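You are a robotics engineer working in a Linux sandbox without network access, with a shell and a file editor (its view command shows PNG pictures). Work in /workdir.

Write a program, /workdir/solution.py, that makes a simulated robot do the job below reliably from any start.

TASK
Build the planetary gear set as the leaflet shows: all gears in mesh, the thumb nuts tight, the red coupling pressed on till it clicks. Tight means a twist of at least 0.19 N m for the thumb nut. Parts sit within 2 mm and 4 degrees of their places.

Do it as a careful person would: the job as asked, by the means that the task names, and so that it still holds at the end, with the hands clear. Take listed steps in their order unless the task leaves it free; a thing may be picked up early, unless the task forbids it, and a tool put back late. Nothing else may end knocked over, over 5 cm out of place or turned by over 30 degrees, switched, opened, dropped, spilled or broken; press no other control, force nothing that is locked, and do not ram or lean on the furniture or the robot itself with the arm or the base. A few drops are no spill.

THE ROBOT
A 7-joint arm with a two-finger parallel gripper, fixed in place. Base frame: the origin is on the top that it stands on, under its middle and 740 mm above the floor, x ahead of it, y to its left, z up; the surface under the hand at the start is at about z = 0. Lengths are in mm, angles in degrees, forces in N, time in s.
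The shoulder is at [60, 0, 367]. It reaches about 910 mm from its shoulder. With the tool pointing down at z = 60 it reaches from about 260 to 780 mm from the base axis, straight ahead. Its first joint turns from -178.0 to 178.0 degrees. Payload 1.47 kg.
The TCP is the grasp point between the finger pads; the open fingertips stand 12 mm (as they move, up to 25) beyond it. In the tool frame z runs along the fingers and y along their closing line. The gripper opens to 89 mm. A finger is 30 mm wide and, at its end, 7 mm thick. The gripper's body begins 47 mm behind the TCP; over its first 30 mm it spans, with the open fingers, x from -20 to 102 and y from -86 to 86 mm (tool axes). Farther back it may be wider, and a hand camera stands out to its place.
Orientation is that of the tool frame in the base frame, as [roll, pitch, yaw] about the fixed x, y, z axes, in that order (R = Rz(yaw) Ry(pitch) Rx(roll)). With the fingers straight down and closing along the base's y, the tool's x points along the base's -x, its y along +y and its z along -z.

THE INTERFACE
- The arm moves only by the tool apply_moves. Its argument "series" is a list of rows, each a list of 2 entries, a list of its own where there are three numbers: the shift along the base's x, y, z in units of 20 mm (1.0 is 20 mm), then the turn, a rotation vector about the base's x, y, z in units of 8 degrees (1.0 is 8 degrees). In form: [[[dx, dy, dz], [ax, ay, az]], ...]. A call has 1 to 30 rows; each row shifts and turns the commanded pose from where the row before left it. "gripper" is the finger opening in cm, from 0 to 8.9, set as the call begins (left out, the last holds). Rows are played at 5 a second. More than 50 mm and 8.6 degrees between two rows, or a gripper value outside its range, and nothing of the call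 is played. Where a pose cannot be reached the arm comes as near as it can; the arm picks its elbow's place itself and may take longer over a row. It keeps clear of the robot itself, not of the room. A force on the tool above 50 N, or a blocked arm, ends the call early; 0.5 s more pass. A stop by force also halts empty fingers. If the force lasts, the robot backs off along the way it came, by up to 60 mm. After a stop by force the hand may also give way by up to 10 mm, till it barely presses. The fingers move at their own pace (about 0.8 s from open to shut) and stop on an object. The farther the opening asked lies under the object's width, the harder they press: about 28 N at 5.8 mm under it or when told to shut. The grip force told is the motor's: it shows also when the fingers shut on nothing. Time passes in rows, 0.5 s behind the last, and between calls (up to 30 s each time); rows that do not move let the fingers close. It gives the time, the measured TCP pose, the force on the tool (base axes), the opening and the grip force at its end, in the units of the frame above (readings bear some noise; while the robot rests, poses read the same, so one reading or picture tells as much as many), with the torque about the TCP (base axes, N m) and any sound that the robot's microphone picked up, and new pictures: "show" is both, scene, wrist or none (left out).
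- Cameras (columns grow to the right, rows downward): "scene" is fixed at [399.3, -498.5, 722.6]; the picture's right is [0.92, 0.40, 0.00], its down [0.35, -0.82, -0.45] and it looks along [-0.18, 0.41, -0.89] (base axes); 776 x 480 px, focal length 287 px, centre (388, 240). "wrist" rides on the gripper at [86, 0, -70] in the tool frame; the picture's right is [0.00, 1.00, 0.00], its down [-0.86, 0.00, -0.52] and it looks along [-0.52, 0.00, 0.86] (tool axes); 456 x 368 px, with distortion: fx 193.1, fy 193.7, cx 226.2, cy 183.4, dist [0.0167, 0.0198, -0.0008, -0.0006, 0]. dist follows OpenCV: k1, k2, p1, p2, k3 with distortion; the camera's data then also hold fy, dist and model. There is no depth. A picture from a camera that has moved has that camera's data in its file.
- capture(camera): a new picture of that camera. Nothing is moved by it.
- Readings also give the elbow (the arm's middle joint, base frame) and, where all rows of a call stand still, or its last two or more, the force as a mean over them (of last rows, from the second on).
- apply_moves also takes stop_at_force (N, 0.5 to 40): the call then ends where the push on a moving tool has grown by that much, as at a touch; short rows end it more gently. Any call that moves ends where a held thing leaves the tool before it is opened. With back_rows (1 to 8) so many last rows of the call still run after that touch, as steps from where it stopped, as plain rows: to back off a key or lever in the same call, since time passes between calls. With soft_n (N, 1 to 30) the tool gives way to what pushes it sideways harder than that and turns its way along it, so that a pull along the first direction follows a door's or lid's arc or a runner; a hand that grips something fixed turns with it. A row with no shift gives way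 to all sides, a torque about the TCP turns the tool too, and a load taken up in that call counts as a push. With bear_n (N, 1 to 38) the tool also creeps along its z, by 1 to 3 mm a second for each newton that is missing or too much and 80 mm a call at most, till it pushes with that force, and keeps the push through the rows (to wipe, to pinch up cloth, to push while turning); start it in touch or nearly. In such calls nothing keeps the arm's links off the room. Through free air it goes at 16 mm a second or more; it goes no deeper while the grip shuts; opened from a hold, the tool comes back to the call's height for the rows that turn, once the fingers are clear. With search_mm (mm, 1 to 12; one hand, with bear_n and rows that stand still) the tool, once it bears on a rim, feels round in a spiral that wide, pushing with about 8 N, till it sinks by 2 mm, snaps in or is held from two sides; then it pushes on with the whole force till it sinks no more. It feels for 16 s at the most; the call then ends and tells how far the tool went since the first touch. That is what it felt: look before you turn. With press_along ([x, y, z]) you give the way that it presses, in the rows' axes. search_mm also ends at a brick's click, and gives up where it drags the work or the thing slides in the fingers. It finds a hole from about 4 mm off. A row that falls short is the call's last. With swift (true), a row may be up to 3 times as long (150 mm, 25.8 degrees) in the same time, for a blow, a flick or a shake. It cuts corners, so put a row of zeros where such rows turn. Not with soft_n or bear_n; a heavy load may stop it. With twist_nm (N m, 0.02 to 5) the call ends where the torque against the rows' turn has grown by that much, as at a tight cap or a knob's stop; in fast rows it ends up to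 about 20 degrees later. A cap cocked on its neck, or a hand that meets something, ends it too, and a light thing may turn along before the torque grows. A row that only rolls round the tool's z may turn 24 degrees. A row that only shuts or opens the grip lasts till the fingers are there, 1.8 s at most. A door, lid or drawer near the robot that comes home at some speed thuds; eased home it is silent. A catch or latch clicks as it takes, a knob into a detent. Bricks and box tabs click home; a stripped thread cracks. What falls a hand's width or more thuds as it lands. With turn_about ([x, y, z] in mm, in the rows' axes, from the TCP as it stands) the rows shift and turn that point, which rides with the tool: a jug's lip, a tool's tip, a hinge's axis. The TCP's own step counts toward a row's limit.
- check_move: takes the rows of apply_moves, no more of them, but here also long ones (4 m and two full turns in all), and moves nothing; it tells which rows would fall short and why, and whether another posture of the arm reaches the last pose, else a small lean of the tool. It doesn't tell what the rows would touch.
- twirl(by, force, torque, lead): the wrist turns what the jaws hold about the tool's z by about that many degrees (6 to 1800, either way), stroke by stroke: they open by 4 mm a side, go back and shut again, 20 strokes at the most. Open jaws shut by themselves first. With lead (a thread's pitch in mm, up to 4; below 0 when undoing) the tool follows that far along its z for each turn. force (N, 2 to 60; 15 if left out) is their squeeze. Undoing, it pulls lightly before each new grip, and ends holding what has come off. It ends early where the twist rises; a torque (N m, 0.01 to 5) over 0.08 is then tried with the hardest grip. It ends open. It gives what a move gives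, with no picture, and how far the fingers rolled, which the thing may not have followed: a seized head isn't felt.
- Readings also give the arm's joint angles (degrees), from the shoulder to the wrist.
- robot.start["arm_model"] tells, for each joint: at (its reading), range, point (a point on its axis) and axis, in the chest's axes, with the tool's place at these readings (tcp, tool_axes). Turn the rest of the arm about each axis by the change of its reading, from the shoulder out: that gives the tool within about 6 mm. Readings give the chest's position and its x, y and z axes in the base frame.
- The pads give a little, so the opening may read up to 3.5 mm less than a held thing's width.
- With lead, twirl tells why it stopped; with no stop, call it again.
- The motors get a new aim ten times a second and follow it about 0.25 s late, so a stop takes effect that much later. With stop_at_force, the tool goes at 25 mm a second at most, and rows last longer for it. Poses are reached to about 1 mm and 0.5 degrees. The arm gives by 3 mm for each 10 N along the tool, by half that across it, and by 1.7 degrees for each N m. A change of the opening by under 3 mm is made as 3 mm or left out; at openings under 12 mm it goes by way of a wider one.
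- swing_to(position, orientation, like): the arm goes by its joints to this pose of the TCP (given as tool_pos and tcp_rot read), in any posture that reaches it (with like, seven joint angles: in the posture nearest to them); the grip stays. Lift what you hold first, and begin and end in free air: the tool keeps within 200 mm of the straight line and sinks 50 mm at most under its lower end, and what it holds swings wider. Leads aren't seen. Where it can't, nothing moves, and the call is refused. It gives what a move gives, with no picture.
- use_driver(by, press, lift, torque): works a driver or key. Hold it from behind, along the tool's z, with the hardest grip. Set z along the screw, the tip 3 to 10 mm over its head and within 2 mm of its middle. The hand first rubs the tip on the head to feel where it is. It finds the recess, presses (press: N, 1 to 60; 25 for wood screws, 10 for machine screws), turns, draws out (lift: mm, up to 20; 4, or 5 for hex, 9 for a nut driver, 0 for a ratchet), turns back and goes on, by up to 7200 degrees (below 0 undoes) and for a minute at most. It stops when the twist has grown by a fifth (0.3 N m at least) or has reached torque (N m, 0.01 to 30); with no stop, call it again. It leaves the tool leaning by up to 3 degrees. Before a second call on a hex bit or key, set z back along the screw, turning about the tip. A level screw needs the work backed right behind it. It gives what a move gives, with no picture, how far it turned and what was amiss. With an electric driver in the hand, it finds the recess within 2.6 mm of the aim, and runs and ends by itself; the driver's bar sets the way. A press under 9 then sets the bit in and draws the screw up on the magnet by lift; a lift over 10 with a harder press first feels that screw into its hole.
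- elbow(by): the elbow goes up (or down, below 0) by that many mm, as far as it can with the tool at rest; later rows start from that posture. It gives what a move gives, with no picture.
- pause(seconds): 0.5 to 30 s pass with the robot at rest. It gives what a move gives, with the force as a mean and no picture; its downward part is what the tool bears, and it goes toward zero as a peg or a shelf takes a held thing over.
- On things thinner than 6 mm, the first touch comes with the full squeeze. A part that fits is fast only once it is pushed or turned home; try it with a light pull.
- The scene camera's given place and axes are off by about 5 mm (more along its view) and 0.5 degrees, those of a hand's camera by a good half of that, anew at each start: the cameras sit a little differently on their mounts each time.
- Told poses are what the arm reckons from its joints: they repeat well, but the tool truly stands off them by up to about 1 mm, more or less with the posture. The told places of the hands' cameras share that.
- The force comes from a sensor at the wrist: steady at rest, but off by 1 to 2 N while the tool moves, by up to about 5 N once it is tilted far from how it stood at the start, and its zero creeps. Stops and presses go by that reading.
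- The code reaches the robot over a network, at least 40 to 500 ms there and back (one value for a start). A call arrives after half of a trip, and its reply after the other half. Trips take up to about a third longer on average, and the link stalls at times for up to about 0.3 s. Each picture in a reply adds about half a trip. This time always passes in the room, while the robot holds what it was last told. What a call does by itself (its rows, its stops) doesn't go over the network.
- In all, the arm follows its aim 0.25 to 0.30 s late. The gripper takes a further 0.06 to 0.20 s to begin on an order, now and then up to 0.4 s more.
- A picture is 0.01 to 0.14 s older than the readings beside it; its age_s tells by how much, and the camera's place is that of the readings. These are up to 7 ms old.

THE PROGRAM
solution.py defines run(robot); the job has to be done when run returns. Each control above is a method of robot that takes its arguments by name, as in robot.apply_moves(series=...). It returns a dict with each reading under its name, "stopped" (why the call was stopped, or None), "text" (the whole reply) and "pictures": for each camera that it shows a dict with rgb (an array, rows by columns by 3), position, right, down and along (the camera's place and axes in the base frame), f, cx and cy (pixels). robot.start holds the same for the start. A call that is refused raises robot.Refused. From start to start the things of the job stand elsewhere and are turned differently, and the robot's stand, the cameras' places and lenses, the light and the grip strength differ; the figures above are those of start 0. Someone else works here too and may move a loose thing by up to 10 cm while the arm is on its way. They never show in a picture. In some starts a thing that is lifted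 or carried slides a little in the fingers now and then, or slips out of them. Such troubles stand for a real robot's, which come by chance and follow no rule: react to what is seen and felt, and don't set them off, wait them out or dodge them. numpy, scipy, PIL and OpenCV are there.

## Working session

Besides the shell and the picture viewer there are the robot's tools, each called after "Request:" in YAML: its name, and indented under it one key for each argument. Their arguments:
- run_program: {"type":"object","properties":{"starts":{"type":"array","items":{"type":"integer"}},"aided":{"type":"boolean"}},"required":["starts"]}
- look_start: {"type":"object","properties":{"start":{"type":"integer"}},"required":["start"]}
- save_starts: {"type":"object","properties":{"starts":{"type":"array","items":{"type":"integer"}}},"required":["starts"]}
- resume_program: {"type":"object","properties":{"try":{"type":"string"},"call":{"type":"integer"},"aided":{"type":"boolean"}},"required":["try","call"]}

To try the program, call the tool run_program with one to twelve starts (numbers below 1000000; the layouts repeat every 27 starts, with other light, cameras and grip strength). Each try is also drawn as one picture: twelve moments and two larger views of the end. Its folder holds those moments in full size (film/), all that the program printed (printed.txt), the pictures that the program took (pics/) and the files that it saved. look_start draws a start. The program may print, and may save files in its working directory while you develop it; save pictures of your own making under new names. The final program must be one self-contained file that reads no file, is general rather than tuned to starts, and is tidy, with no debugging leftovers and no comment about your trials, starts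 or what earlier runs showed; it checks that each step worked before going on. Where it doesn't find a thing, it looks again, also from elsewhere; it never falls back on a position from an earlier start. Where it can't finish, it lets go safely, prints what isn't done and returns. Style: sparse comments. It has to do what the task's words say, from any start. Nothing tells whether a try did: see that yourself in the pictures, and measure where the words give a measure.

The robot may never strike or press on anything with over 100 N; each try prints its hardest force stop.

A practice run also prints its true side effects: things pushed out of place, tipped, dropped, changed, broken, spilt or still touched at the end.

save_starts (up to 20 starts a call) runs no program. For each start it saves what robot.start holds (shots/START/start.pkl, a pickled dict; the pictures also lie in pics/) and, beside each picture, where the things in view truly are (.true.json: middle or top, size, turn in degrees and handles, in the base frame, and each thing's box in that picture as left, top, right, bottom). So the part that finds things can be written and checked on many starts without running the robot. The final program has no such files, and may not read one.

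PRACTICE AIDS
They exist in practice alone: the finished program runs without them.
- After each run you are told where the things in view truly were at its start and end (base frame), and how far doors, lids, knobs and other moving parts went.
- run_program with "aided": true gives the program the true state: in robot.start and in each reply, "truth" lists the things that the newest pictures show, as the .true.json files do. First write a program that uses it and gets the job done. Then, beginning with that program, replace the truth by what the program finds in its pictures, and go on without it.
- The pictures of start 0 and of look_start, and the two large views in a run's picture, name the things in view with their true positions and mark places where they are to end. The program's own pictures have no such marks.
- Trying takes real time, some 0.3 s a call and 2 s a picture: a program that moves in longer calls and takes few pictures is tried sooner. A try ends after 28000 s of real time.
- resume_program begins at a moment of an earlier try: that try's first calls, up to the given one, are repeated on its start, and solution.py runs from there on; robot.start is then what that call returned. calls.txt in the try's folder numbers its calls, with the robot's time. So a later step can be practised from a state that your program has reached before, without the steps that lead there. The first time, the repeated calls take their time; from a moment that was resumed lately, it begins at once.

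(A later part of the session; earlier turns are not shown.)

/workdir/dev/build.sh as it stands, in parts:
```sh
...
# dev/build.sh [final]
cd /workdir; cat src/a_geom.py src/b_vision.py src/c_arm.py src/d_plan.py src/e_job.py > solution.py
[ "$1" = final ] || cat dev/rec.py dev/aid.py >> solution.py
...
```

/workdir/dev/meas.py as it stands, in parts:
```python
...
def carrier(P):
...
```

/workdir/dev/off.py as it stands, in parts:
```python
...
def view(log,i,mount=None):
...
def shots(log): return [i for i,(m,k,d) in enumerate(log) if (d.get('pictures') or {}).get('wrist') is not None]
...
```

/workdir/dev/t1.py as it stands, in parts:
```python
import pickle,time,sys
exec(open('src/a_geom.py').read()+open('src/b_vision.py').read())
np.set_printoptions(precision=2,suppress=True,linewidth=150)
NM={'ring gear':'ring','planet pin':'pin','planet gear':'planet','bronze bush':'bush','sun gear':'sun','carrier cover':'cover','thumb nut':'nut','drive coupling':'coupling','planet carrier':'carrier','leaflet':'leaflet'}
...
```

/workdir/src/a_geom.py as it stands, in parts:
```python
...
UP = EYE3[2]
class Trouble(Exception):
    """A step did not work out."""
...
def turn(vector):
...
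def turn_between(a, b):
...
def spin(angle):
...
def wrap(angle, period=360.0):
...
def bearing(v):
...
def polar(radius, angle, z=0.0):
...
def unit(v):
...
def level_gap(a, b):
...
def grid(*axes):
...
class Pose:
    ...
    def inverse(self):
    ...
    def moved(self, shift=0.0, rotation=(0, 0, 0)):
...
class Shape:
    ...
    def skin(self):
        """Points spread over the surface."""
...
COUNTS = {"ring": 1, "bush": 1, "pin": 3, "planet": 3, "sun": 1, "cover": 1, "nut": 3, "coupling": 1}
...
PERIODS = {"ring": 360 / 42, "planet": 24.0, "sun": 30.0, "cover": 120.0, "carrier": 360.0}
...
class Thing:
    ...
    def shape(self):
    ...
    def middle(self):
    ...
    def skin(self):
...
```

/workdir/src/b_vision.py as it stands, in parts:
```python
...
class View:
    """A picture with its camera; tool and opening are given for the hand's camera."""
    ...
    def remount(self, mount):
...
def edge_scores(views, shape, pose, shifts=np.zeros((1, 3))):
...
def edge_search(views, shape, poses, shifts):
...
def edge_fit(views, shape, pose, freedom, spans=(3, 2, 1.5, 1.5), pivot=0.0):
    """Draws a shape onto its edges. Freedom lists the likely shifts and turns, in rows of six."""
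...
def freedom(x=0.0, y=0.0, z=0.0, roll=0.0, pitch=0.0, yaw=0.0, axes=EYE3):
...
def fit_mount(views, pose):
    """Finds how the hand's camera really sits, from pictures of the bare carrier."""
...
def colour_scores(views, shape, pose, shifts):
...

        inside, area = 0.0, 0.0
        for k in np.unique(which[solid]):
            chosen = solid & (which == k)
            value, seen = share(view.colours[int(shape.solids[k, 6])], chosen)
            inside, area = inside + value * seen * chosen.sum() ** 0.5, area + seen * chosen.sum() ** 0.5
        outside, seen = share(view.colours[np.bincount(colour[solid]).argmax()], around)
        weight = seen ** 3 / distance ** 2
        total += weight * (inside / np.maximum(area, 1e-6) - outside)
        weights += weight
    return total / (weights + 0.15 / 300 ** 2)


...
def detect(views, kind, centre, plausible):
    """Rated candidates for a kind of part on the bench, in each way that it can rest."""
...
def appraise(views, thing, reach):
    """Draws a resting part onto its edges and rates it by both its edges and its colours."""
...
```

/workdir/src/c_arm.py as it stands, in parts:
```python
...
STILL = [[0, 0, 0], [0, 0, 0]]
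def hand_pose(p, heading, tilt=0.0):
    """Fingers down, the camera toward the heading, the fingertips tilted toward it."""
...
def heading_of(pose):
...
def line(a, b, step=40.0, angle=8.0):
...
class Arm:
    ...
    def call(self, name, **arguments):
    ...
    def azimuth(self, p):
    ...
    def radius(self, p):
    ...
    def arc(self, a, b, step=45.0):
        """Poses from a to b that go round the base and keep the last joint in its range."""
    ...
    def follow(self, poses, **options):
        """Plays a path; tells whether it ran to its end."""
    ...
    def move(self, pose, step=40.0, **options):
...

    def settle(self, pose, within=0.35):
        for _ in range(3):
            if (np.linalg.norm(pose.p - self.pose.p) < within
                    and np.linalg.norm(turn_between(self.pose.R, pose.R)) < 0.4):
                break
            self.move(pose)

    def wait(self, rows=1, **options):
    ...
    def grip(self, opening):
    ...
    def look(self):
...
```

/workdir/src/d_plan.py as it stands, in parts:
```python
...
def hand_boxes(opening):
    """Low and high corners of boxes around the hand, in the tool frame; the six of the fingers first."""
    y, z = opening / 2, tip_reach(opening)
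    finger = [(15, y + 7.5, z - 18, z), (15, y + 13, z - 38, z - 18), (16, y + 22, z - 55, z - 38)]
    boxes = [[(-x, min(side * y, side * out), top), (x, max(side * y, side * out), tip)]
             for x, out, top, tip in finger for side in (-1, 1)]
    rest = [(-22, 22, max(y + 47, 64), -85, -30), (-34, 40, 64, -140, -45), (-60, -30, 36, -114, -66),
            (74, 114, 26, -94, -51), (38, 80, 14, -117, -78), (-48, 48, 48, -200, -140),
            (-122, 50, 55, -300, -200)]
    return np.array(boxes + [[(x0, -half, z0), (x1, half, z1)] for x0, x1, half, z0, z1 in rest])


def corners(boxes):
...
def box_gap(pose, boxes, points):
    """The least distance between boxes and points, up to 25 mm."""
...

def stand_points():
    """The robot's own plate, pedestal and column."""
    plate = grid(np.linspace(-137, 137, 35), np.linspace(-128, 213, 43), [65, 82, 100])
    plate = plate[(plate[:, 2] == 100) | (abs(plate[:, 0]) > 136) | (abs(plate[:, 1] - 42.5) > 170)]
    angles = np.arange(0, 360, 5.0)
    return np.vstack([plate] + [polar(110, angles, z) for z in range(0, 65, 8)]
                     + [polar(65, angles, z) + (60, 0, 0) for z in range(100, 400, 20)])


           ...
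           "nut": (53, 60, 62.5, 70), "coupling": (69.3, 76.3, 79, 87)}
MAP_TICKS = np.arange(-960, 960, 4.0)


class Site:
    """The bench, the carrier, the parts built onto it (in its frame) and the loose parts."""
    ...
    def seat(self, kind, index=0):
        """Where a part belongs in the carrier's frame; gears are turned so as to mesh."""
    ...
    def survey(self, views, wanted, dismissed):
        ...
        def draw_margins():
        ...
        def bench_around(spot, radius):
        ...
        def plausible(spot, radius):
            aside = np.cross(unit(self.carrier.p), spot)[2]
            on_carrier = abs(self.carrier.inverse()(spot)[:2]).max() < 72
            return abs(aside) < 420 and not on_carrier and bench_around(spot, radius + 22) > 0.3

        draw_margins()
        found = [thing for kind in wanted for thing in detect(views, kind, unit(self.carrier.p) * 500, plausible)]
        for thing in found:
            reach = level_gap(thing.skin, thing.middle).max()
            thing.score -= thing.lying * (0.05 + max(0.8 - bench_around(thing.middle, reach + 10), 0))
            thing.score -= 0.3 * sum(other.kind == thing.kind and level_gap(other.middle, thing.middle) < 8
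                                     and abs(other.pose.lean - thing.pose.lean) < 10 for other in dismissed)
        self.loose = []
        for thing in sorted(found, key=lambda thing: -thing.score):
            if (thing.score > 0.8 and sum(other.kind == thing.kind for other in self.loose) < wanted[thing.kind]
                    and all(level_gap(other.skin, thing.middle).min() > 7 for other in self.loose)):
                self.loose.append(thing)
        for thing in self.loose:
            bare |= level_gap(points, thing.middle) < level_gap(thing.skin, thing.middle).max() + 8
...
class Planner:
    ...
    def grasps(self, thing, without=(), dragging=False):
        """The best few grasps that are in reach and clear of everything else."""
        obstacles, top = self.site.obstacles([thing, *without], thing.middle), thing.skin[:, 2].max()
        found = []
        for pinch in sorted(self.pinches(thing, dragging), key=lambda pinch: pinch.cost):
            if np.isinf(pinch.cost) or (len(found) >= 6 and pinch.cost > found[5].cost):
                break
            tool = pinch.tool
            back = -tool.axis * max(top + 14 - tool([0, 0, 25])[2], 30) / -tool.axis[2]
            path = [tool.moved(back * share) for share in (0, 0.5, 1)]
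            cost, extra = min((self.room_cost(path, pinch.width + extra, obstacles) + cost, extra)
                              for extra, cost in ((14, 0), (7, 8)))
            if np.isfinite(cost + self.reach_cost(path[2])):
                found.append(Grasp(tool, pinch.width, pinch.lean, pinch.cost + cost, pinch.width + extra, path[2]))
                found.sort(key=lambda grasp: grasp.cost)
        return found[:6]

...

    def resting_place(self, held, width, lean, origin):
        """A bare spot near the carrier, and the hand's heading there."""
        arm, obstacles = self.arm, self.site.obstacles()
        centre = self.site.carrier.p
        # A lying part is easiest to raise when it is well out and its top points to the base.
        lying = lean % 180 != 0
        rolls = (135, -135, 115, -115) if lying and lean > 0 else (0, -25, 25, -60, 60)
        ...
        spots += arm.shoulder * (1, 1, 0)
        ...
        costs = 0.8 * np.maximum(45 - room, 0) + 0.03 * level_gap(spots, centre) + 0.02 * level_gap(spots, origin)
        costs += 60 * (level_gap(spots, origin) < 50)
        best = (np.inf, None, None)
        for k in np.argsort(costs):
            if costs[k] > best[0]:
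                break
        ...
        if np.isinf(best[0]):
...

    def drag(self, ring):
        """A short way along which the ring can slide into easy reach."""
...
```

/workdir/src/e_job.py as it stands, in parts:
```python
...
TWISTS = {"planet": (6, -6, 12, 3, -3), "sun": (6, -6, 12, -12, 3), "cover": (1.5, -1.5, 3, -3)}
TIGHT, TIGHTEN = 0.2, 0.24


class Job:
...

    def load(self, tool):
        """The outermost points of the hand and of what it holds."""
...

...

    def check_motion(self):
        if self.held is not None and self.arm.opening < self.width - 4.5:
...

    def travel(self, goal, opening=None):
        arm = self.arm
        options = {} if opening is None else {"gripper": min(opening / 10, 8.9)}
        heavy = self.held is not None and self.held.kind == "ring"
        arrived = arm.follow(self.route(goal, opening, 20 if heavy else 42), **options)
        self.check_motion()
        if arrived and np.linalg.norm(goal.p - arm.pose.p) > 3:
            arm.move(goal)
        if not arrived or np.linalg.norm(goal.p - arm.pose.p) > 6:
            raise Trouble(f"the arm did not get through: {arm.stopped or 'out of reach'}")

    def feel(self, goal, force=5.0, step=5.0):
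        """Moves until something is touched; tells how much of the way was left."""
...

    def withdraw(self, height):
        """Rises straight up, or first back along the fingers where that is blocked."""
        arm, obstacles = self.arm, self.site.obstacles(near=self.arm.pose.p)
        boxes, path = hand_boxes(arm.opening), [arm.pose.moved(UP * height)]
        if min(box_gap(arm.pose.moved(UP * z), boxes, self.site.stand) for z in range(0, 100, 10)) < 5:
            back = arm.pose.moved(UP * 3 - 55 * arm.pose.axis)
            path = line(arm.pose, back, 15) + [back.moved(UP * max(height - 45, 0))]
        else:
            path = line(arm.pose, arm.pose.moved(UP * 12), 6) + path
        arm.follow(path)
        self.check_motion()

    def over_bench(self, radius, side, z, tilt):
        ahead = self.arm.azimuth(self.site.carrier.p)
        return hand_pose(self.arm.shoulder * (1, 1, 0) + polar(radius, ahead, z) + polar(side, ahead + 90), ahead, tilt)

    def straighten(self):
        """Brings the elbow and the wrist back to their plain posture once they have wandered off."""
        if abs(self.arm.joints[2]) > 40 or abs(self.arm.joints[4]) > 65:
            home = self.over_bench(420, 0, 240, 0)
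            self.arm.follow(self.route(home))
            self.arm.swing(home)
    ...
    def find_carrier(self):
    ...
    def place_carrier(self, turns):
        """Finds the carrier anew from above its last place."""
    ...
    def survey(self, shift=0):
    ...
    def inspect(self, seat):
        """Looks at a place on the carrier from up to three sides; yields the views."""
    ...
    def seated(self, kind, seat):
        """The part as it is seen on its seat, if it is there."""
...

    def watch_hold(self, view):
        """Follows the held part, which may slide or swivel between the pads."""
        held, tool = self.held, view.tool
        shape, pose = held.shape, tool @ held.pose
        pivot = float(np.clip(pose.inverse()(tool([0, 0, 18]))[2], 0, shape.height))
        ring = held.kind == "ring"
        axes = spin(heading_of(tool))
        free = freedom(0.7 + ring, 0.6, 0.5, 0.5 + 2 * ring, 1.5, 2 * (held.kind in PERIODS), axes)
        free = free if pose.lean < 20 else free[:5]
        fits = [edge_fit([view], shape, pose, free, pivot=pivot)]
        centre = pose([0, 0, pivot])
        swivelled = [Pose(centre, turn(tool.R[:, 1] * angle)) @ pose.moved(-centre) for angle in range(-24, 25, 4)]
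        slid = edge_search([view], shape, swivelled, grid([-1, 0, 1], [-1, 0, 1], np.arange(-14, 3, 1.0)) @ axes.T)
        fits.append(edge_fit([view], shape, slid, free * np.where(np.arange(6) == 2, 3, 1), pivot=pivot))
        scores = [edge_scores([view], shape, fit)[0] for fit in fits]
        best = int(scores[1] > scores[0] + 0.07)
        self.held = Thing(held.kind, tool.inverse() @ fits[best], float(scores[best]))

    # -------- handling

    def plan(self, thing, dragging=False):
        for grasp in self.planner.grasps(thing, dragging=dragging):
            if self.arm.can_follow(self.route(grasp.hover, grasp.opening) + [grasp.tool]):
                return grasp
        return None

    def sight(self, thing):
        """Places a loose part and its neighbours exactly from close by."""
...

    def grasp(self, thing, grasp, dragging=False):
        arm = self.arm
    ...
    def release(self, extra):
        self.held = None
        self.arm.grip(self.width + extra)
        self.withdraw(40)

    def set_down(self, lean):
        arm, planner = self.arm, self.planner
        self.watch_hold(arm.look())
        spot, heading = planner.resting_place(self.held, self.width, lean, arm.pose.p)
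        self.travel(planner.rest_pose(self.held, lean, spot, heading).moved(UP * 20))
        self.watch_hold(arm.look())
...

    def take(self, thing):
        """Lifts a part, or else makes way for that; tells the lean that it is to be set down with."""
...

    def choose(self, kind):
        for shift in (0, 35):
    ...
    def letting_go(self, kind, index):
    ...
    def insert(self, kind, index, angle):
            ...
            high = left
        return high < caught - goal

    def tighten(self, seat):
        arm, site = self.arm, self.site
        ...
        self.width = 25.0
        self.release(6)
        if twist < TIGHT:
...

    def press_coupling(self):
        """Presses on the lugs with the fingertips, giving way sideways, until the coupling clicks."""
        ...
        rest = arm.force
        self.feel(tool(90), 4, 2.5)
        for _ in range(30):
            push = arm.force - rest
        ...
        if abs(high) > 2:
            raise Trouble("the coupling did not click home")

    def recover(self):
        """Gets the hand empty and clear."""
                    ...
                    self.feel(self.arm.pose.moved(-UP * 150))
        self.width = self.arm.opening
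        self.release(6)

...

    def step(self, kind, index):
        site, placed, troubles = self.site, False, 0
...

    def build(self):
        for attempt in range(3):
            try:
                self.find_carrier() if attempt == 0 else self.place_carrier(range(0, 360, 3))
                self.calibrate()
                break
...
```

```bash
cd /workdir && python3 dev/dump.py 010_start18 0 400 | grep twirl | cut -c1-220; cat runs/014_start20/notes.txt | grep -n "survey\|hold" | cut -c1-330 | head -60
```

```text
216 twirl 1 [0. 0. 0.] [0. 0. 0.] by=1800 force=15 torque=0.25 lead=1.0 > [ 514.1 -145.7   95.8] [179.7   0.7 148.4] F [-0.2  0.  -0.2] M [-0.01, -0.03, 0.01] 35.6 [ 22  32 -38 126  38  33 167] 
217 twirl 1 [0. 0. 0.] [0. 0. 0.] by=1800 force=15 torque=0.25 lead=1.0 > [ 514.4 -146.    93.9] [-179.3    0.7  148.6] F [-0.2  0.6  0. ] M [-0.09, -0.04, 0.0] 35.6 [ 27  35 -43 125  42  35 165] 
218 twirl 1 [0. 0. 0.] [0. 0. 0.] by=1800 force=15 torque=0.25 lead=1.0 > [ 514.3 -146.5   93.3] [179.7  -0.6 -47.3] F [-0.4  0.6  0. ] M [-0.1, -0.06, 0.0] 35.6 [ -5  26 -12 127  11  28  22] the twist at the wrist rose 
239 twirl 1 [0. 0. 0.] [0. 0. 0.] by=1800 force=15 torque=0.25 lead=1.0 > [527.2 -85.   98. ] [179.6  -0.3 148.5] F [0.7 2.1 0.9] M [-0.07, -0.07, 0.0] 37.5 [ 34  34 -43 125  41  36 172] 
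240 twirl 1 [0. 0. 0.] [0. 0. 0.] by=1800 force=15 torque=0.25 lead=1.0 > [527.3 -85.7  98.5] [179.2  -0.3 147.9] F [-0.1  0.6  0.6] M [-0.09, -0.06, 0.0] 37.5 [ 33  34 -43 125  42  36 172] 
241 twirl 1 [0. 0. 0.] [0. 0. 0.] by=1800 force=15 torque=0.25 lead=1.0 > [526.9 -85.7  98. ] [ 179.5    0.1 -129.9] F [-0.4  0.4 -0.1] M [-0.09, -0.07, 0.0] 35.6 [ 19  28 -28 126  26  32 100] the twist at the wrist rose
5:26 t54 survey 13 planet 1.59 [290. 124.   0.] 0; nut 1.58 [605. 137.   0.] 0; cover 1.55 [843.  52.   0.] 0; nut 1.54 [ 434. -107.    0.] 0; nut 1.50 [243. 182.   0.] 0; ring 1.49 [670.   6.   0.] 0; planet 1.47 [404. 221.   0.] 0; bush 1.46 [319.  29.   0.] 0; planet 1.45 [ 302. -104.    0.] 0; coupling 1.45 [649. 192.   0.] 
9:37 t94 hold ring 0.23 [-1.13 57.03 25.  ] err[-0.4  1.9  2.5] lean 0.8/2 dyaw 1.4
12:40 t99 hold ring 0.64 [-2.86 56.7  27.6 ] err[-1.3  0.7  0.3] lean 2.0/2 dyaw -0.2
22:58 t126 hold bush 0.61 [ 9.97  0.43 32.88] err[-1.9 -0.  -1.3] lean 0.9/1
26:61 t132 hold bush 0.7 [ 9.54  0.28 32.66] err[-1.9 -0.5 -0.5] lean 0.7/1
38:79 t161 hold pin 0.49 [-0.32  0.16 58.25] err[-1.7  0.2 -0.3] lean 0.5/1
42:82 t166 hold pin 0.61 [-0.48  0.2  58.09] err[-1.5 -0.4  0.2] lean 0.1/1
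54:100 t194 hold pin 0.59 [ 0.38  0.2  58.59] err[-1.2 -0.  -0.2] lean 1.0/1
58:103 t200 hold pin 0.71 [-0.41  0.41 58.33] err[-1.3  0.1 -0.8] lean 0.5/1
68:129 t246 survey 10 nut 1.58 [605. 138.   0.] 0; planet 1.56 [290. 124.   0.] 0; cover 1.55 [843.  52.   0.] 0; planet 1.54 [404. 221.   0.] 0; nut 1.52 [ 434. -107.    0.] 0; nut 1.48 [243. 182.   0.] 0; coupling 1.44 [649. 193.   0.] 0; planet 1.40 [ 302. -104.    0.] 0; sun 1.28 [247.  31.   0.] 0; pin 0.84 [171. -27.  12.]
72:139 t277 hold sun 0.46 [20.71  0.4  61.68] err[ 0.1 -0.6 -0.2] lean 0.4/0 dyaw -0.6
76:162 t317 survey 10 planet 1.65 [290. 124.  -0.] 0; nut 1.58 [605. 137.   0.] 0; nut 1.56 [ 434. -107.    0.] 0; cover 1.55 [843.  52.   0.] 0; planet 1.50 [404. 221.  -0.] 0; nut 1.48 [243. 181.   0.] 0; coupling 1.45 [649. 192.   0.] 0; planet 1.45 [ 302. -104.    0.] 0; sun 1.32 [343.  66.  22.] 104; pin 0.91 [170. -26.  12
80:172 t347 hold planet 0.53 [-1.15  0.52 40.01] err[-1.7  0.  -0.4] lean 0.3/0 dyaw -0.3
81:174 t352 hold planet 0.65 [-0.78  0.99 40.19] err[-1.3 -0.2 -1. ] lean 0.7/1 dyaw 1.6
91:209 t410 survey 10 planet 1.65 [293. 128.   0.] 0; nut 1.58 [606. 138.   0.] 0; cover 1.57 [846.  52.   0.] 0; nut 1.56 [ 435. -107.    0.] 0; nut 1.50 [243. 181.   0.] 0; planet 1.49 [405. 221.   0.] 0; planet 1.49 [ 519. -103.    0.] 0; coupling 1.46 [650. 193.   0.] 0; sun 1.30 [344.  65.  22.] 104; pin 0.91 [170. -26.  12
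95:219 t439 hold planet 0.51 [-0.18  0.35 39.9 ] err[-1.4 -0.7  0.1] lean 0.3/0 dyaw 0.3
96:221 t443 hold planet 0.48 [-0.59  0.71 39.77] err[-1.5 -1.1 -0.3] lean 0.3/0 dyaw -0.2
103:235 t463 hold sun 0.56 [-42.5    0.62   4.1 ] err[-1.9 -0.2  0.8] lean 104.2/104 dyaw 0.0
104:237 t469 hold sun 0.53 [-42.06   0.27   3.45] err[-1.   0.3 -1. ] lean 104.9/104 dyaw -0.8
112:255 t499 hold nut 0.57 [-0.15  0.38 33.67] err[-1.6 -1.5 -0.3] lean 0.2/0
113:257 t504 hold nut 0.61 [-0.08  0.69 33.64] err[-1.6 -0.7 -0. ] lean 0.2/0
120:273 t525 hold planet 0.47 [ 0.14  0.56 40.75] err[-1.5 -0.4  0. ] lean 0.4/0 dyaw -0.4
121:275 t528 hold planet 0.51 [ 0.47  0.78 40.92] err[-2.3 -0.4  0.4] lean 0.7/0 dyaw -0.9
128:290 t549 hold planet 0.48 [-0.2   0.49 40.82] err[-1.9 -0.5  0.1] lean 0.2/0 dyaw 0.3
129:292 t552 hold planet 0.49 [ 0.24  0.58 41.04] err[-1.7 -0.2  0.2] lean 0.5/1 dyaw 0.4
136:306 t571 hold planet 0.45 [-0.23  0.52 40.48] err[-1.8 -0.1  0.2] lean 0.1/0 dyaw 0.4
137:308 t574 hold planet 0.45 [-0.32  0.39 40.53] err[-1.9 -0.1 -0. ] lean 0.2/0 dyaw 1.0
144:322 t594 hold planet 0.5 [-0.29  0.4  40.11] err[-1.7 -0.7 -0.1] lean 1.0/0 dyaw 0.0
145:324 t597 hold planet 0.48 [-0.27  0.55 40.27] err[-2.1 -0.1  0.2] lean 0.2/1 dyaw 0.0
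152:340 t618 hold planet 0.47 [-0.11  0.29 40.96] err[-1.5 -0.   0.2] lean 0.2/0 dyaw 1.5
153:342 t621 hold planet 0.49 [-0.35  0.7  41.02] err[-1.7 -0.2  0.4] lean 0.7/0 dyaw 1.1
160:356 t640 hold planet 0.48 [-0.42  0.56 40.83] err[-1.5  0.2 -0. ] lean 0.3/0 dyaw 0.4
161:358 t644 hold planet 0.44 [-0.03  0.61 41.03] err[-1.5 -0.8  0.4] lean 0.9/0 dyaw -0.0
168:373 t664 hold planet 0.45 [ 0.76  0.54 41.24] err[-1.8 -0.2 -0. ] lean 0.6/0 dyaw -0.7
173:398 t708 survey 10 planet 1.63 [342. 139.   0.] 0; nut 1.59 [605. 138.   0.] 0; nut 1.58 [ 434. -106.    0.] 0; nut 1.57 [473. 180.   0.] 0; cover 1.56 [844.  52.   0.] 0; planet 1.50 [ 519. -101.    0.] 0; planet 1.50 [404. 221.   0.] 0; coupling 1.45 [649. 193.   0.] 0; sun 1.01 [665.  45.  22.] 104; pin 0.91 [170. -25.  1
177:408 t737 hold planet 0.49 [-0.33  0.32 39.83] err[-2.2  0.6  0.3] lean 0.4/0 dyaw -0.2
178:410 t741 hold planet 0.47 [-0.28  0.8  39.96] err[-1.4 -0.8  0.3] lean 0.5/1 dyaw 0.1
185:425 t761 hold planet 0.45 [ 0.21  0.43 40.73] err[-1.3 -0.4  0.5] lean 0.2/0 dyaw 0.1
186:427 t764 hold planet 0.47 [ 0.11  0.86 40.76] err[-1.8 -0.9  0. ] lean 0.5/1 dyaw -0.4
193:441 t784 hold planet 0.49 [-0.03  0.4  39.67] err[-2.1 -0.6  0.2] lean 0.4/0 dyaw -0.5
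194:443 t787 hold planet 0.49 [-0.02  0.74 39.81] err[-1.8 -0.3 -0.2] lean 0.3/0 dyaw -0.6
202:460 t814 hold planet 0.51 [ 1.01  0.09 40.16] err[-1.4 -0.4 -0.2] lean 0.1/0 dyaw -0.6
203:462 t818 hold planet 0.48 [ 0.63  0.55 40.11] err[-1.4 -1.3  0.2] lean 0.5/0 dyaw -0.5
210:477 t838 hold planet 0.47 [ 0.11  0.46 40.59] err[-1.2 -0.1  0. ] lean 0.5/0 dyaw -0.4
214:500 t878 survey 10 planet 1.62 [315. 177.   0.] 0; nut 1.59 [605. 138.   0.] 0; nut 1.57 [ 434. -106.    0.] 0; cover 1.55 [844.  52.   0.] 0; nut 1.54 [474. 180.   0.] 0; planet 1.49 [ 519. -101.    0.] 0; planet 1.49 [404. 221.   0.] 0; coupling 1.45 [649. 193.   0.] 0; sun 1.09 [660.  47.  22.] 104; pin 0.91 [170. -25.  1
218:510 t909 hold planet 0.5 [ 0.56  0.14 40.29] err[-2.3  0.1  0.2] lean 0.4/0 dyaw 0.2
219:512 t913 hold planet 0.48 [ 0.41  0.56 40.4 ] err[-2.  -0.2  0.4] lean 0.4/0 dyaw 1.2
227:529 t939 hold planet 0.5 [-0.18  0.43 40.95] err[-1.5 -0.7 -0.3] lean 0.0/0 dyaw -0.0
228:531 t943 hold planet 0.48 [-0.21  0.68 40.96] err[-1.2 -1.2  0.4] lean 0.7/0 dyaw -0.2
235:547 t965 hold planet 0.51 [-1.91  0.31 40.08] err[-1.7 -0.6  0.3] lean 0.7/0 dyaw 0.4
236:549 t968 hold planet 0.51 [-2.19  0.4  40.07] err[-2.  -1.2 -0.1] lean 0.7/1 dyaw 0.9
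243:564 t988 hold planet 0.5 [-0.64  0.4  40.13] err[-1.4 -0.3  0.1] lean 0.6/0 dyaw 0.4
244:566 t991 hold planet 0.51 [-0.64  0.46 40.2 ] err[-1.5 -0.6 -0.5] lean 0.4/1 dyaw 0.6
251:582 t1013 hold planet 0.46 [-0.2   0.15 40.3 ] err[-1.9 -0.5  0. ] lean 0.3/0 dyaw 0.3
252:584 t1016 hold planet 0.49 [-0.31  0.51 40.34] err[-1.6 -1.  -0. ] lean 0.2/0 dyaw 1.1
259:600 t1038 hold planet 0.45 [ 0.78  0.41 39.85] err[-1.2 -0.4  0.2] lean 0.6/0 dyaw 0.1
260:602 t1041 hold planet 0.45 [ 0.48  0.42 39.81] err[-1.8 -0.9  0.8] lean 0.7/1 dyaw 0.3
```

```bash
cd /workdir && cp -r src src_v1 && python3 - <<'E'
import re
def sub(path, old, new):
    s=open(path).read(); assert s.count(old)==1,(path,old,s.count(old)); open(path,'w').write(s.replace(old,new))

# ---- arm
sub('src/c_arm.py','''    def settle(self, pose, within=0.35):
        for _ in range(3):
            if (np.linalg.norm(pose.p - self.pose.p) < within
                    and np.linalg.norm(turn_between(self.pose.R, pose.R)) < 0.4):
                break
            self.move(pose)
''','''    def settle(self, pose, within=0.5):
        for _ in range(3):
            there = (np.linalg.norm(pose.p - self.pose.p) < within
                     and np.linalg.norm(turn_between(self.pose.R, pose.R)) < 0.5)
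            if there or not self.move(pose, stop_at_force=10):
                break

    def roll(self, angle, step=22.0, after=0, **options):
        """Turns the upright hand on the spot, after so many rows of rest."""
        count = int(abs(angle) / step) + 1
        row = [[0, 0, 0], [0, 0, angle / count / 8]]
        self.call("apply_moves", series=[STILL] * after + [row] * count, **options)
''')

# ---- plan
sub('src/d_plan.py','''    finger = [(15, y + 7.5, z - 18, z), (15, y + 13, z - 38, z - 18), (16, y + 22, z - 55, z - 38)]''',
'''    finger = [(15, y + 7.5, z - 9, z), (15, y + 13.5, z - 38, z - 9), (16, y + 22, z - 55, z - 38)]''')
sub('src/d_plan.py','''def stand_points():''','''def part_gap(part, points):
    """The least distance between the cylinder around a part and points."""
    local, half = part.pose.inverse()(points), part.shape.height / 2
    beside = np.hypot(*local[:, :2].T) - np.hypot(*part.shape.skin[:, :2].T).max()
    return float(np.hypot(np.maximum(beside, 0), np.maximum(abs(local[:, 2] - half) - half, 0)).min())


def stand_points():''')
sub('src/d_plan.py','''            return abs(aside) < 420 and not on_carrier and bench_around(spot, radius + 22) > 0.3

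        draw_margins()
        found = [thing for kind in wanted for thing in detect(views, kind, unit(self.carrier.p) * 500, plausible)]
        for thing in found:
            reach = level_gap(thing.skin, thing.middle).max()
            thing.score -= thing.lying * (0.05 + max(0.8 - bench_around(thing.middle, reach + 10), 0))
            thing.score -= 0.3 * sum(other.kind == thing.kind and level_gap(other.middle, thing.middle) < 8
                                     and abs(other.pose.lean - thing.pose.lean) < 10 for other in dismissed)
        self.loose = []
        for thing in sorted(found, key=lambda thing: -thing.score):
            if (thing.score > 0.8 and sum(other.kind == thing.kind for other in self.loose) < wanted[thing.kind]
                    and all(level_gap(other.skin, thing.middle).min() > 7 for other in self.loose)):
                self.loose.append(thing)
''','''            return abs(aside) < 420 and not on_carrier and vacant(spot) and bench_around(spot, radius + 22) > 0.3

        def vacant(spot):
            return all(level_gap(other.skin, spot).min() > 7 for other in self.loose)

        def missing(kind):
            return sum(other.kind == kind for other in self.loose) < wanted[kind]

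        draw_margins()
        self.loose = []
        for least in (SURE, DOUBTFUL):
            found = [thing for kind in filter(missing, wanted)
                     for thing in detect(views, kind, unit(self.carrier.p) * 500, plausible)]
            for thing in found:
                reach = level_gap(thing.skin, thing.middle).max()
                thing.score -= thing.lying * (0.05 + max(0.8 - bench_around(thing.middle, reach + 10), 0))
                thing.score -= 0.3 * sum(other.kind == thing.kind and level_gap(other.middle, thing.middle) < 8
                                         and abs(other.pose.lean - thing.pose.lean) < 10 for other in dismissed)
            for thing in sorted(found, key=lambda thing: -thing.score):
                if thing.score > least and missing(thing.kind) and vacant(thing.middle):
                    self.loose.append(thing)
''')
sub('src/d_plan.py','''MAP_TICKS = np.arange(-960, 960, 4.0)
''','''MAP_TICKS = np.arange(-960, 960, 4.0)
SURE, DOUBTFUL = 1.0, 0.62
''')
sub('src/d_plan.py','''    def resting_place(self, held, width, lean, origin):
        """A bare spot near the carrier, and the hand's heading there."""''','''    def resting_place(self, held, width, lean, origin, shunned=None):
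        """A bare spot near the carrier and well away from a shunned one, and the hand's heading there."""''')
sub('src/d_plan.py','''        costs += 60 * (level_gap(spots, origin) < 50)
''','''        costs += 60 * (level_gap(spots, origin) < 50)
        if shunned is not None:
            costs += np.maximum(250 - level_gap(spots, shunned), 0)
''')
sub('src/b_vision.py','''        total += weight * (inside / np.maximum(area, 1e-6) - outside)''','''        total += weight * (inside / np.maximum(area, 1e-6) - outside * (1 + (20 < pose.lean < 160)))''')
E
cat dev/t1.py; cat dev/t3.py
```

```text
import pickle,time,sys
exec(open('src/a_geom.py').read()+open('src/b_vision.py').read())
np.set_printoptions(precision=2,suppress=True,linewidth=150)
NM={'ring gear':'ring','planet pin':'pin','planet gear':'planet','bronze bush':'bush','sun gear':'sun','carrier cover':'cover','thumb nut':'nut','drive coupling':'coupling','planet carrier':'carrier','leaflet':'leaflet'}
def load(s):
    th,pics,out=pickle.load(open(f'runs/009_start{s}/survey.pkl','rb'))
    V=[View(p,None,Pose(np.array(pos),Rotation.from_euler('xyz',r,degrees=True).as_matrix()),88.8) for n,p,pos,r,q in out]
    c=[t for t in th if t['name']=='planet carrier'][0]
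    _,mount,pose=fit_mount(V[7:],Pose(np.array([*c['centre'][:2],0.]),spin(c['yaw'])))
    for v in V: v.remount(mount)
    return th,V,mount,pose,c
if __name__=='__main__':
  for s in (0,2,5,14,20,22):
    t0=time.time(); th,V,mount,pose,c=load(s)
    print(s,mount,pose.p-c['centre'],round(wrap(pose.yaw-c['yaw']),2),edge_scores(V[7:],SHAPES['carrier'],pose),round(time.time()-t0,1))
    for kind in COUNTS:
        F=detect(V[:7],kind,np.array([500*pose.p[0]/np.hypot(*pose.p[:2]),500*pose.p[1]/np.hypot(*pose.p[:2])]),480)
        st=''
        for f in F[:COUNTS[kind]+2]:
            d,n=min((level_gap(f.middle,np.array(t['centre'])),NM[t['name']]) for t in th)
            st+=' %.2f/%s'%(f.score,'%.0f'%d if n==kind and d<10 else 'X'+(n if d<15 else ''))
        print('  ',kind,st,end=';')
    print(round(time.time()-t0,1))
import sys; sys.argv=sys.argv
exec(open('dev/t1.py').read().split("if __name__")[0])
for s in map(int,sys.argv[1:]):
    t0=time.time(); th,V,mount,pose,c=load(s)
    print(s)
    for kind in COUNTS:
      for fallen in (False,True):
        F=detect(V[:7],kind,np.array([500*pose.p[0]/np.hypot(*pose.p[:2]),500*pose.p[1]/np.hypot(*pose.p[:2])]),480,fallen)
        F=[f for f in F if level_gap(f.middle,pose.p)>75]
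        A=sorted([(appraise(V[:7],f),f.score) for f in F[:COUNTS[kind]+4]],key=lambda a:-a[0].score)
        st=''
        for f,c0 in A[:COUNTS[kind]+2-fallen]:
            d,n=min((level_gap(f.middle,np.array(t['centre'])),NM[t['name']]) for t in th)
            st+=' %.2f/%s'%(f.score,('%.0f'%d if n==kind and d<10 else 'X'+(n if d<20 else ''))+('@%d'%f.pose.lean if fallen else ''))
        print('  ',kind if not fallen else '|',st,end='\n' if fallen else '')
    print(round(time.time()-t0,1))
```

```bash
cd /workdir && cat > dev/surv.py <<'E'
"""re-run the surveys of recorded runs: surv.py RUN[:k,k] ..."""
exec(open('dev/off.py').read())
def surveys(run):
    log=pickle.load(open(f'runs/{run}/log.pkl','rb')); st=pickle.load(open(f'runs/{run}/states.pkl','rb'))
    for l in open(f'runs/{run}/notes.txt'):
        w=l.split()
        if len(w)>2 and w[2]=='survey':
            end=int(w[0]); s=[x for x in st if x['call']<=end][-1]; idx=[]
            for i in shots(log)[::-1]:
                if s['call']<i<=end and (not idx or idx[-1]-i<=4) and log[i][2]['opening']>85: idx.append(i)
            yield end,s,[view(log,i,s['mount']) for i in idx[::-1]],[t for i in idx for t in log[i][2].get('truth',[])]
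def report(site,th):
    out=[]
    for t in site.loose:
        c=[(level_gap(t.middle,np.array(x['centre'])),x['tilt']) for x in th if NM.get(x['name'])==t.kind]
        d,tilt=min(c) if c else (999,0)
        if t.score<1.15 or d>6 or abs(tilt-t.pose.lean)>15: out.append(f"{t.kind} {t.score:.2f} {t.middle[:2].round()} lean {t.pose.lean:.0f}"+(' FALSE' if d>12 else ' ok' if abs(tilt-t.pose.lean)<15 else f' tilt {tilt}'))
    return '; '.join(out)
if __name__=='__main__':
  for a in sys.argv[1:]:
    run,_,ks=a.partition(':')
    if run.startswith('009'):
        th,pics,out=pickle.load(open(f'runs/{run}/survey.pkl','rb'))
        V=[View(p,None,Pose(np.array(pos),Rotation.from_euler('xyz',r,degrees=True).as_matrix()),88.8) for n,p,pos,r,q in out]
        c=[t for t in th if t['name']=='planet carrier'][0]
        _,mount,pose=fit_mount(V[7:],Pose(np.array([*c['centre'][:2],0.]),spin(c['yaw'])))
        for v in V: v.remount(mount)
        site=Site(pose); t0=time.time(); site.survey(V[:7],dict(COUNTS),[]); print(run,len(site.loose),f'{time.time()-t0:.0f}s',report(site,th),flush=True); continue
    for k,(end,s,V,th) in enumerate(surveys(run)):
        if ks and str(k) not in ks.split(','): continue
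        site=Site(Pose(*s['carrier'])); w={kind:COUNTS[kind]-sum(b[0]==kind for b in s['built']) for kind in COUNTS}; w={a:b for a,b in w.items() if b}
        t0=time.time(); site.survey(V,w,[]); print(run,end,len(V),len(site.loose),'/',sum(w.values()),f'{time.time()-t0:.0f}s',report(site,th),flush=True)
E
(python3 dev/surv.py 014_start20:0,1,2,3 014_start8:0 014_start11:0 > /tmp/a.txt 2>&1 & python3 dev/surv.py 009_start{0,2,5,14,20,22} > /tmp/b.txt 2>&1; wait); cat /tmp/a.txt /tmp/b.txt
```

```text
014_start20 26 8 14 / 14 27s pin 1.14 [503. 164.] lean 0 ok; pin 0.82 [156.  19.] lean 0 ok
014_start20 129 8 10 / 10 19s pin 0.71 [155.  18.] lean 0 ok
014_start20 162 10 10 / 10 24s sun 1.26 [368.  65.] lean 104 ok; pin 0.82 [155.  18.] lean 0 ok
014_start20 209 10 10 / 10 23s sun 1.23 [368.  65.] lean 104 ok; pin 0.84 [156.  18.] lean 0 ok
014_start8 26 8 14 / 14 22s pin 1.13 [251. -86.] lean 0 ok
014_start11 26 8 14 / 14 22s 
009_start0 14 22s pin 1.14 [ 528. -245.] lean 0 ok
009_start2 14 20s pin 1.10 [ 402. -219.] lean 0 ok; sun 1.10 [ 185. -149.] lean 0 ok; pin 1.09 [ 559. -178.] lean 0 ok
009_start5 14 26s sun 1.12 [748. 239.] lean 0 ok; pin 0.97 [ 511. -133.] lean 0 ok
009_start14 14 22s pin 1.15 [ 505. -183.] lean 0 ok; pin 1.13 [ 306. -253.] lean 0 ok; pin 0.96 [ 193. -259.] lean 0 ok
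009_start20 14 22s pin 1.14 [503. 165.] lean 0 ok; pin 0.80 [156.  19.] lean 0 ok
009_start22 14 22s pin 1.00 [ 243. -273.] lean 97 ok
```

```bash
cd /workdir && python3 - <<'E'
def sub(path, old, new):
    s=open(path).read(); assert s.count(old)==1,(path,old,s.count(old)); open(path,'w').write(s.replace(old,new))
def between(path, a, b, new):
    s=open(path).read(); i=s.index(a); j=s.index(b,i); open(path,'w').write(s[:i]+new+s[j:])
J='src/e_job.py'
sub('src/d_plan.py','''            path = [tool.moved(back * share) for share in (0, 0.5, 1)]
''','''            path = [tool.moved(back * share) for share in (0, 0.5, 1)]
            path += [path[2].moved(UP * z) for z in (30, 60) if self.arm.radius(tool.p) < 330]
''')
sub(J,'TIGHT, TIGHTEN = 0.2, 0.24\n','''TIGHT, TIGHTEN = 0.2, 0.25
STROKE = 130.0
# What hangs from the hand travels above the tallest loose part.
LEVEL = 72
''')
between(J,'    def load(self, tool):','    def check_motion','''    def raised(self, tool, level):
        """The pose, lifted till the hand and what it holds are above a level."""
        points = corners(hand_boxes(self.arm.opening))
        points = points if self.held is None else np.vstack([points, self.held.skin[::5]])
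        return tool.moved(UP * max(level - tool(points)[:, 2].min(), 0))

    def gap(self, tool, obstacles, opening=None):
        gap = box_gap(tool, hand_boxes(opening or self.arm.opening), obstacles)
        if self.held is not None:
            gap = min(gap, part_gap(Thing(self.held.kind, tool @ self.held.pose), obstacles))
        return gap

    def route(self, goal, opening=None, step=42.0):
        """Up, round at a height that clears all that is known, and down again."""
        arm, obstacles = self.arm, self.site.obstacles()
        for level in range(LEVEL, 240, 12):
            top = self.raised(arm.pose, level)
            across = [self.raised(tool, level) for tool in arm.arc(top, self.raised(goal, level), step)]
            if all(self.gap(tool, obstacles, opening) > 9 for tool in [top] + across):
                break
        return line(arm.pose, top, step) + across + line(across[-1], goal, step)

''')
between(J,'    def travel(self','    def feel(','''    def travel(self, goal, opening=None):
        arm = self.arm
        options = {} if opening is None else {"gripper": min(opening / 10, 8.9)}
        heavy = self.held is not None and self.held.kind == "ring"
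        arrived = arm.follow(self.route(self.raised(goal, LEVEL - 4), opening, 20 if heavy else 42), **options)
        self.check_motion()
        if arrived and np.linalg.norm(goal.p - arm.pose.p) > 3:
            self.feel(goal, 8)
        if not arrived or np.linalg.norm(goal.p - arm.pose.p) > 6:
            raise Trouble(f"the arm did not get through: {arm.stopped or 'out of reach'}")

''')
between(J,'    def withdraw(self','    def over_bench','''    def withdraw(self, height):
        """Rises straight up, or first comes out from under the robot's own plate."""
        start, obstacles = self.arm.pose, self.site.obstacles(near=self.arm.pose.p)

        def way(shift):
            out = start.moved(shift)
            return (line(start, start.moved(UP * 3)) + line(start.moved(UP * 3), out, 12)
                    + line(out, out.moved(UP * (110 - shift[2])), 20))

        if min(self.gap(start.moved(UP * z), self.site.stand) for z in range(0, 110, 10)) < 5:
            headings = self.arm.azimuth(start.p) + np.arange(-90, 91, 30)
            shifts = [polar(*option) for option in product((20, 40, 65), headings, (4, 15, 30, 45))]
            shifts += [UP * 3 - 55 * start.axis]
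            path = way(max(shifts, key=lambda shift: -0.02 * np.linalg.norm(shift) + sum(
                min(self.gap(tool, obstacles), 7) - 7 for tool in way(shift))))
            self.arm.follow(path[:-1], stop_at_force=12)
        else:
            self.arm.follow(line(start, start.moved(UP * 12), 6) + [start.moved(UP * height)])
        self.check_motion()

''')
between(J,'    def watch_hold(self','    # -------- handling','''    def watch_hold(self, view):
        """Follows the held part, which may slide or swivel between the pads."""
        arm, held, tool = self.arm, self.held, view.tool
        shape, pose = held.shape, tool @ held.pose
        pivot = float(np.clip(pose.inverse()(tool([0, 0, 18]))[2], 0, shape.height))
        ring = held.kind == "ring"
        axes = spin(heading_of(tool))
        free = freedom(0.7 + ring, 0.6, 0.5, 0.5 + 2 * ring, 1.5, 2 * (held.kind in PERIODS), axes)
        free = free if pose.lean < 20 else free[:5]
        centre = pose([0, 0, pivot])
        swivelled = [Pose(centre, turn(tool.R[:, 1] * angle)) @ pose.moved(-centre) for angle in range(-24, 25, 4)]
        slid = edge_search([view], shape, swivelled, grid([-1, 0, 1], [-1, 0, 1], np.arange(-14, 3, 1.0)) @ axes.T)
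        fits = [tool.inverse() @ edge_fit([view], shape, pose, free, pivot=pivot),
                tool.inverse() @ edge_fit([view], shape, slid, free * np.where(np.arange(6) == 2, 3, 1), pivot=pivot)]
        rate = lambda seen: np.array([edge_scores([seen], shape, seen.tool @ fit)[0] for fit in fits])
        scores = rate(view)
        if scores[1] > scores[0] + 0.05:
            # Another background tells a true change from a chance likeness.
            arm.move(tool.moved(UP * 35))
            self.check_motion()
            scores = (scores + 2 * rate(arm.look())) / 3
            self.feel(tool, 8)
        best = int(scores[1] > scores[0] + 0.04)
        self.held = Thing(held.kind, fits[best], float(scores[best]))

''')
between(J,'    def sight(self','    def grasp(self','''    def dismiss(self, thing, why):
        self.dismissed.append(thing)
        self.lost_at = thing.middle
        raise Trouble(f"the {thing.kind} {why}")

    def sight(self, thing):
        """Places a loose part and its neighbours exactly from close by."""
        view = self.arm.look()
        for other in self.site.loose:
            if other is not thing and level_gap(other.middle, thing.middle) < 110:
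                fit = appraise([view], other, 4)
                other.pose = fit.pose if fit.score > 1.05 else other.pose
        fit = appraise([view], thing, 6)
        if fit.score < (0.68 if edge_scores([view], fit.shape, fit.pose)[0] > 0.33 else 0.85):
            self.dismiss(thing, "is not where it was seen")
        thing.pose = fit.pose

''')
sub(J,'''    def set_down(self, lean):''','''    def set_down(self, lean, shunned=None):''')
sub(J,'''lean, arm.pose.p)
        self.travel(planner''','''lean, arm.pose.p, shunned)
        self.travel(planner''')
between(J,'    def take(self','    def choose','''    def pull_in(self, ring):
        """Slides the ring, which is too heavy for a tilted hand, into easy reach."""
        shift, grasp = self.planner.drag(ring), self.plan(ring, True)
        if shift is None or grasp is None:
            return False
        self.grasp(ring, grasp, True)
        self.arm.move(self.arm.pose.moved(shift + UP * 0.5), 5, stop_at_force=15)
        pose = self.arm.pose @ self.held.pose
        self.release(12)
        self.site.loose.append(Thing("ring", Pose(pose.p * (1, 1, 0), spin(pose.yaw))))
        return True

    def clear_away(self, others, thing):
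        """Moves one of the parts that are in a thing's way."""
        for other in others:
            if self.plan(other):
                self.set_down(self.take(other), thing.middle)
                return True
        return False

    def take(self, thing):
        """Lifts a part, or else makes way for that; tells the lean that it is to be set down with."""
        grasp = self.plan(thing)
        if grasp is not None:
            grasp = self.grasp(thing, grasp)
            self.withdraw(45)
            return grasp.lean
        ring, grasps = thing.kind == "ring", self.planner.grasps
        others = sorted((other for other in self.site.loose
                         if other is not thing and level_gap(other.skin, thing.middle).min() < 170),
                        key=lambda other: level_gap(other.middle, thing.middle))
        if not (self.clear_away((other for other in others[:4] if grasps(thing, [other])), thing)
                or (ring and self.pull_in(thing))
                or (grasps(thing, others, ring) and self.clear_away(others, thing))):
            self.dismiss(thing, "cannot be reached")
        return None

''')
sub(J,'''        return high < caught - goal
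''','''        return -3.5 < high < caught - goal
''')
between(J,'    def tighten(self','    def press_coupling','''    def wring(self, rest, last_heading):
        """Turns the gripped nut in small steps till it is tight or the stroke ends; tells the twist that it held."""
        arm, twists = self.arm, [self.arm.moment[2] - rest]
        while twists[-1] < TIGHTEN and wrap(heading_of(arm.pose) - last_heading) > 0 and len(twists) < 40:
            arm.roll(-2)
            twists.append(arm.moment[2] - rest)
        return max(twists)

    def tighten(self, seat):
        """Runs a nut down in strokes that keep the fingers off the sun's shaft; tells whether it is there."""
        arm, site = self.arm, self.site
        next(self.inspect(seat), None)
        centre = site.carrier(seat.p * (1, 1, 0) + UP * (70 + 25))
        outward = bearing(centre - site.carrier.p)
        heading = min((outward, outward + 180), key=lambda h: abs(wrap(h - arm.azimuth(centre))))
        tool = hand_pose(centre, heading)
        self.travel(tool.moved(UP * 22), 36)
        arm.settle(tool.moved(UP * 22))
        if self.feel(tool) > 2:
            raise Trouble("the fingers do not get around the nut")
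        arm.settle(tool)
        twist = 0.0
        for _ in range(28):
            rest = arm.moment[2]
            arm.grip(0)
            if abs(arm.opening - 24) > 3:
                self.release(10)
                return False
            arm.roll(wrap(heading - STROKE / 2 - heading_of(arm.pose) + 90) - 90, twist_nm=0.1)
            if arm.stopped:
                twist = self.wring(rest, heading - STROKE / 2)
            if twist > TIGHTEN:
                break
            arm.roll(wrap(heading + STROKE / 2 - heading_of(arm.pose) - 90) + 90, after=3, gripper=3.0)
        self.release(7)
        if twist < TIGHT:
            raise Trouble(f"the nut holds only {twist:.2f} N m")
        return True

''')
sub(J,'''        self.held = None
        self.arm.grip(self.width + extra)''','''        self.held = None
        self.arm.grip(self.arm.opening + extra)''')
sub(J,'''        self.width = self.arm.opening
        self.release(6)''','''        self.release(6)''')
sub(J,'''        self.feel(tool(90), 4, 2.5)
''','''        if self.feel(tool(90), 4, 2.5) < 2:
            self.withdraw(40)
            return False
''')
sub(J,'''            raise Trouble("the coupling did not click home")
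''','''            raise Trouble("the coupling did not click home")
        return True
''')
between(J,'    def step(self','    def build(','''    def secure(self, kind, seat):
        """Makes a placed part fast where it needs that; gives the part once it is seen on its seat."""
        if kind == "nut" and not self.tighten(seat):
            return None
        if kind == "coupling" and not self.press_coupling():
            return None
        return self.seated(kind, seat)

    def step(self, kind, index):
        site, placed, troubles = self.site, False, 0
        for _ in range(24):
            try:
                placed = placed or self.fit(kind, index)
                part = self.secure(kind, site.seat(kind, index)) if placed else None
                if part is not None:
                    site.built.append(part)
                    return
                if placed:
                    placed = False
                    raise Trouble(f"the {kind} is not on its seat")
            except Trouble as trouble:
                print(f"{kind}: {trouble}")
                troubles += 1
                # What slips right over its seat may fall onto it.
                placed |= self.lost_at is not None and level_gap(self.lost_at, self.letting_go(kind, index).p) < 15
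                self.recover()
                if troubles == 7:
                    break
        raise Trouble(f"the {kind} could not be fitted")

''')
sub(J,'''                self.find_carrier() if attempt == 0 else self.place_carrier(range(0, 360, 3))
''','''                if attempt == 0 or not self.place_carrier(range(0, 360, 3)):
                    self.find_carrier()
''')
E
sed -n '/def press_coupling/,/def recover/p' src/e_job.py
```

```text
    def press_coupling(self):
        """Presses on the lugs with the fingertips, giving way sideways, until the coupling clicks."""
        arm, carrier = self.arm, self.site.carrier
        tool = lambda tips: hand_pose(carrier(UP * (tips + 25)), arm.azimuth(carrier.p))
        self.travel(tool(115), 4.5)
        arm.settle(tool(115))
        arm.wait(3)
        rest = arm.force
        if self.feel(tool(90), 4, 2.5) < 2:
            self.withdraw(40)
            return False
        for _ in range(30):
            push = arm.force - rest
            if "snap" in arm.heard or "click" in arm.heard or push[2] > 34 or arm.pose.p[2] < tool(90).p[2]:
                break
            arm.move(arm.pose.moved(push * (0.1, 0.1, 0) - UP * 1.2))
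        high = arm.pose.p[2] - tool(95.3).p[2]
        self.withdraw(40)
        if abs(high) > 2:
            raise Trouble("the coupling did not click home")
        return True

    def recover(self):
```

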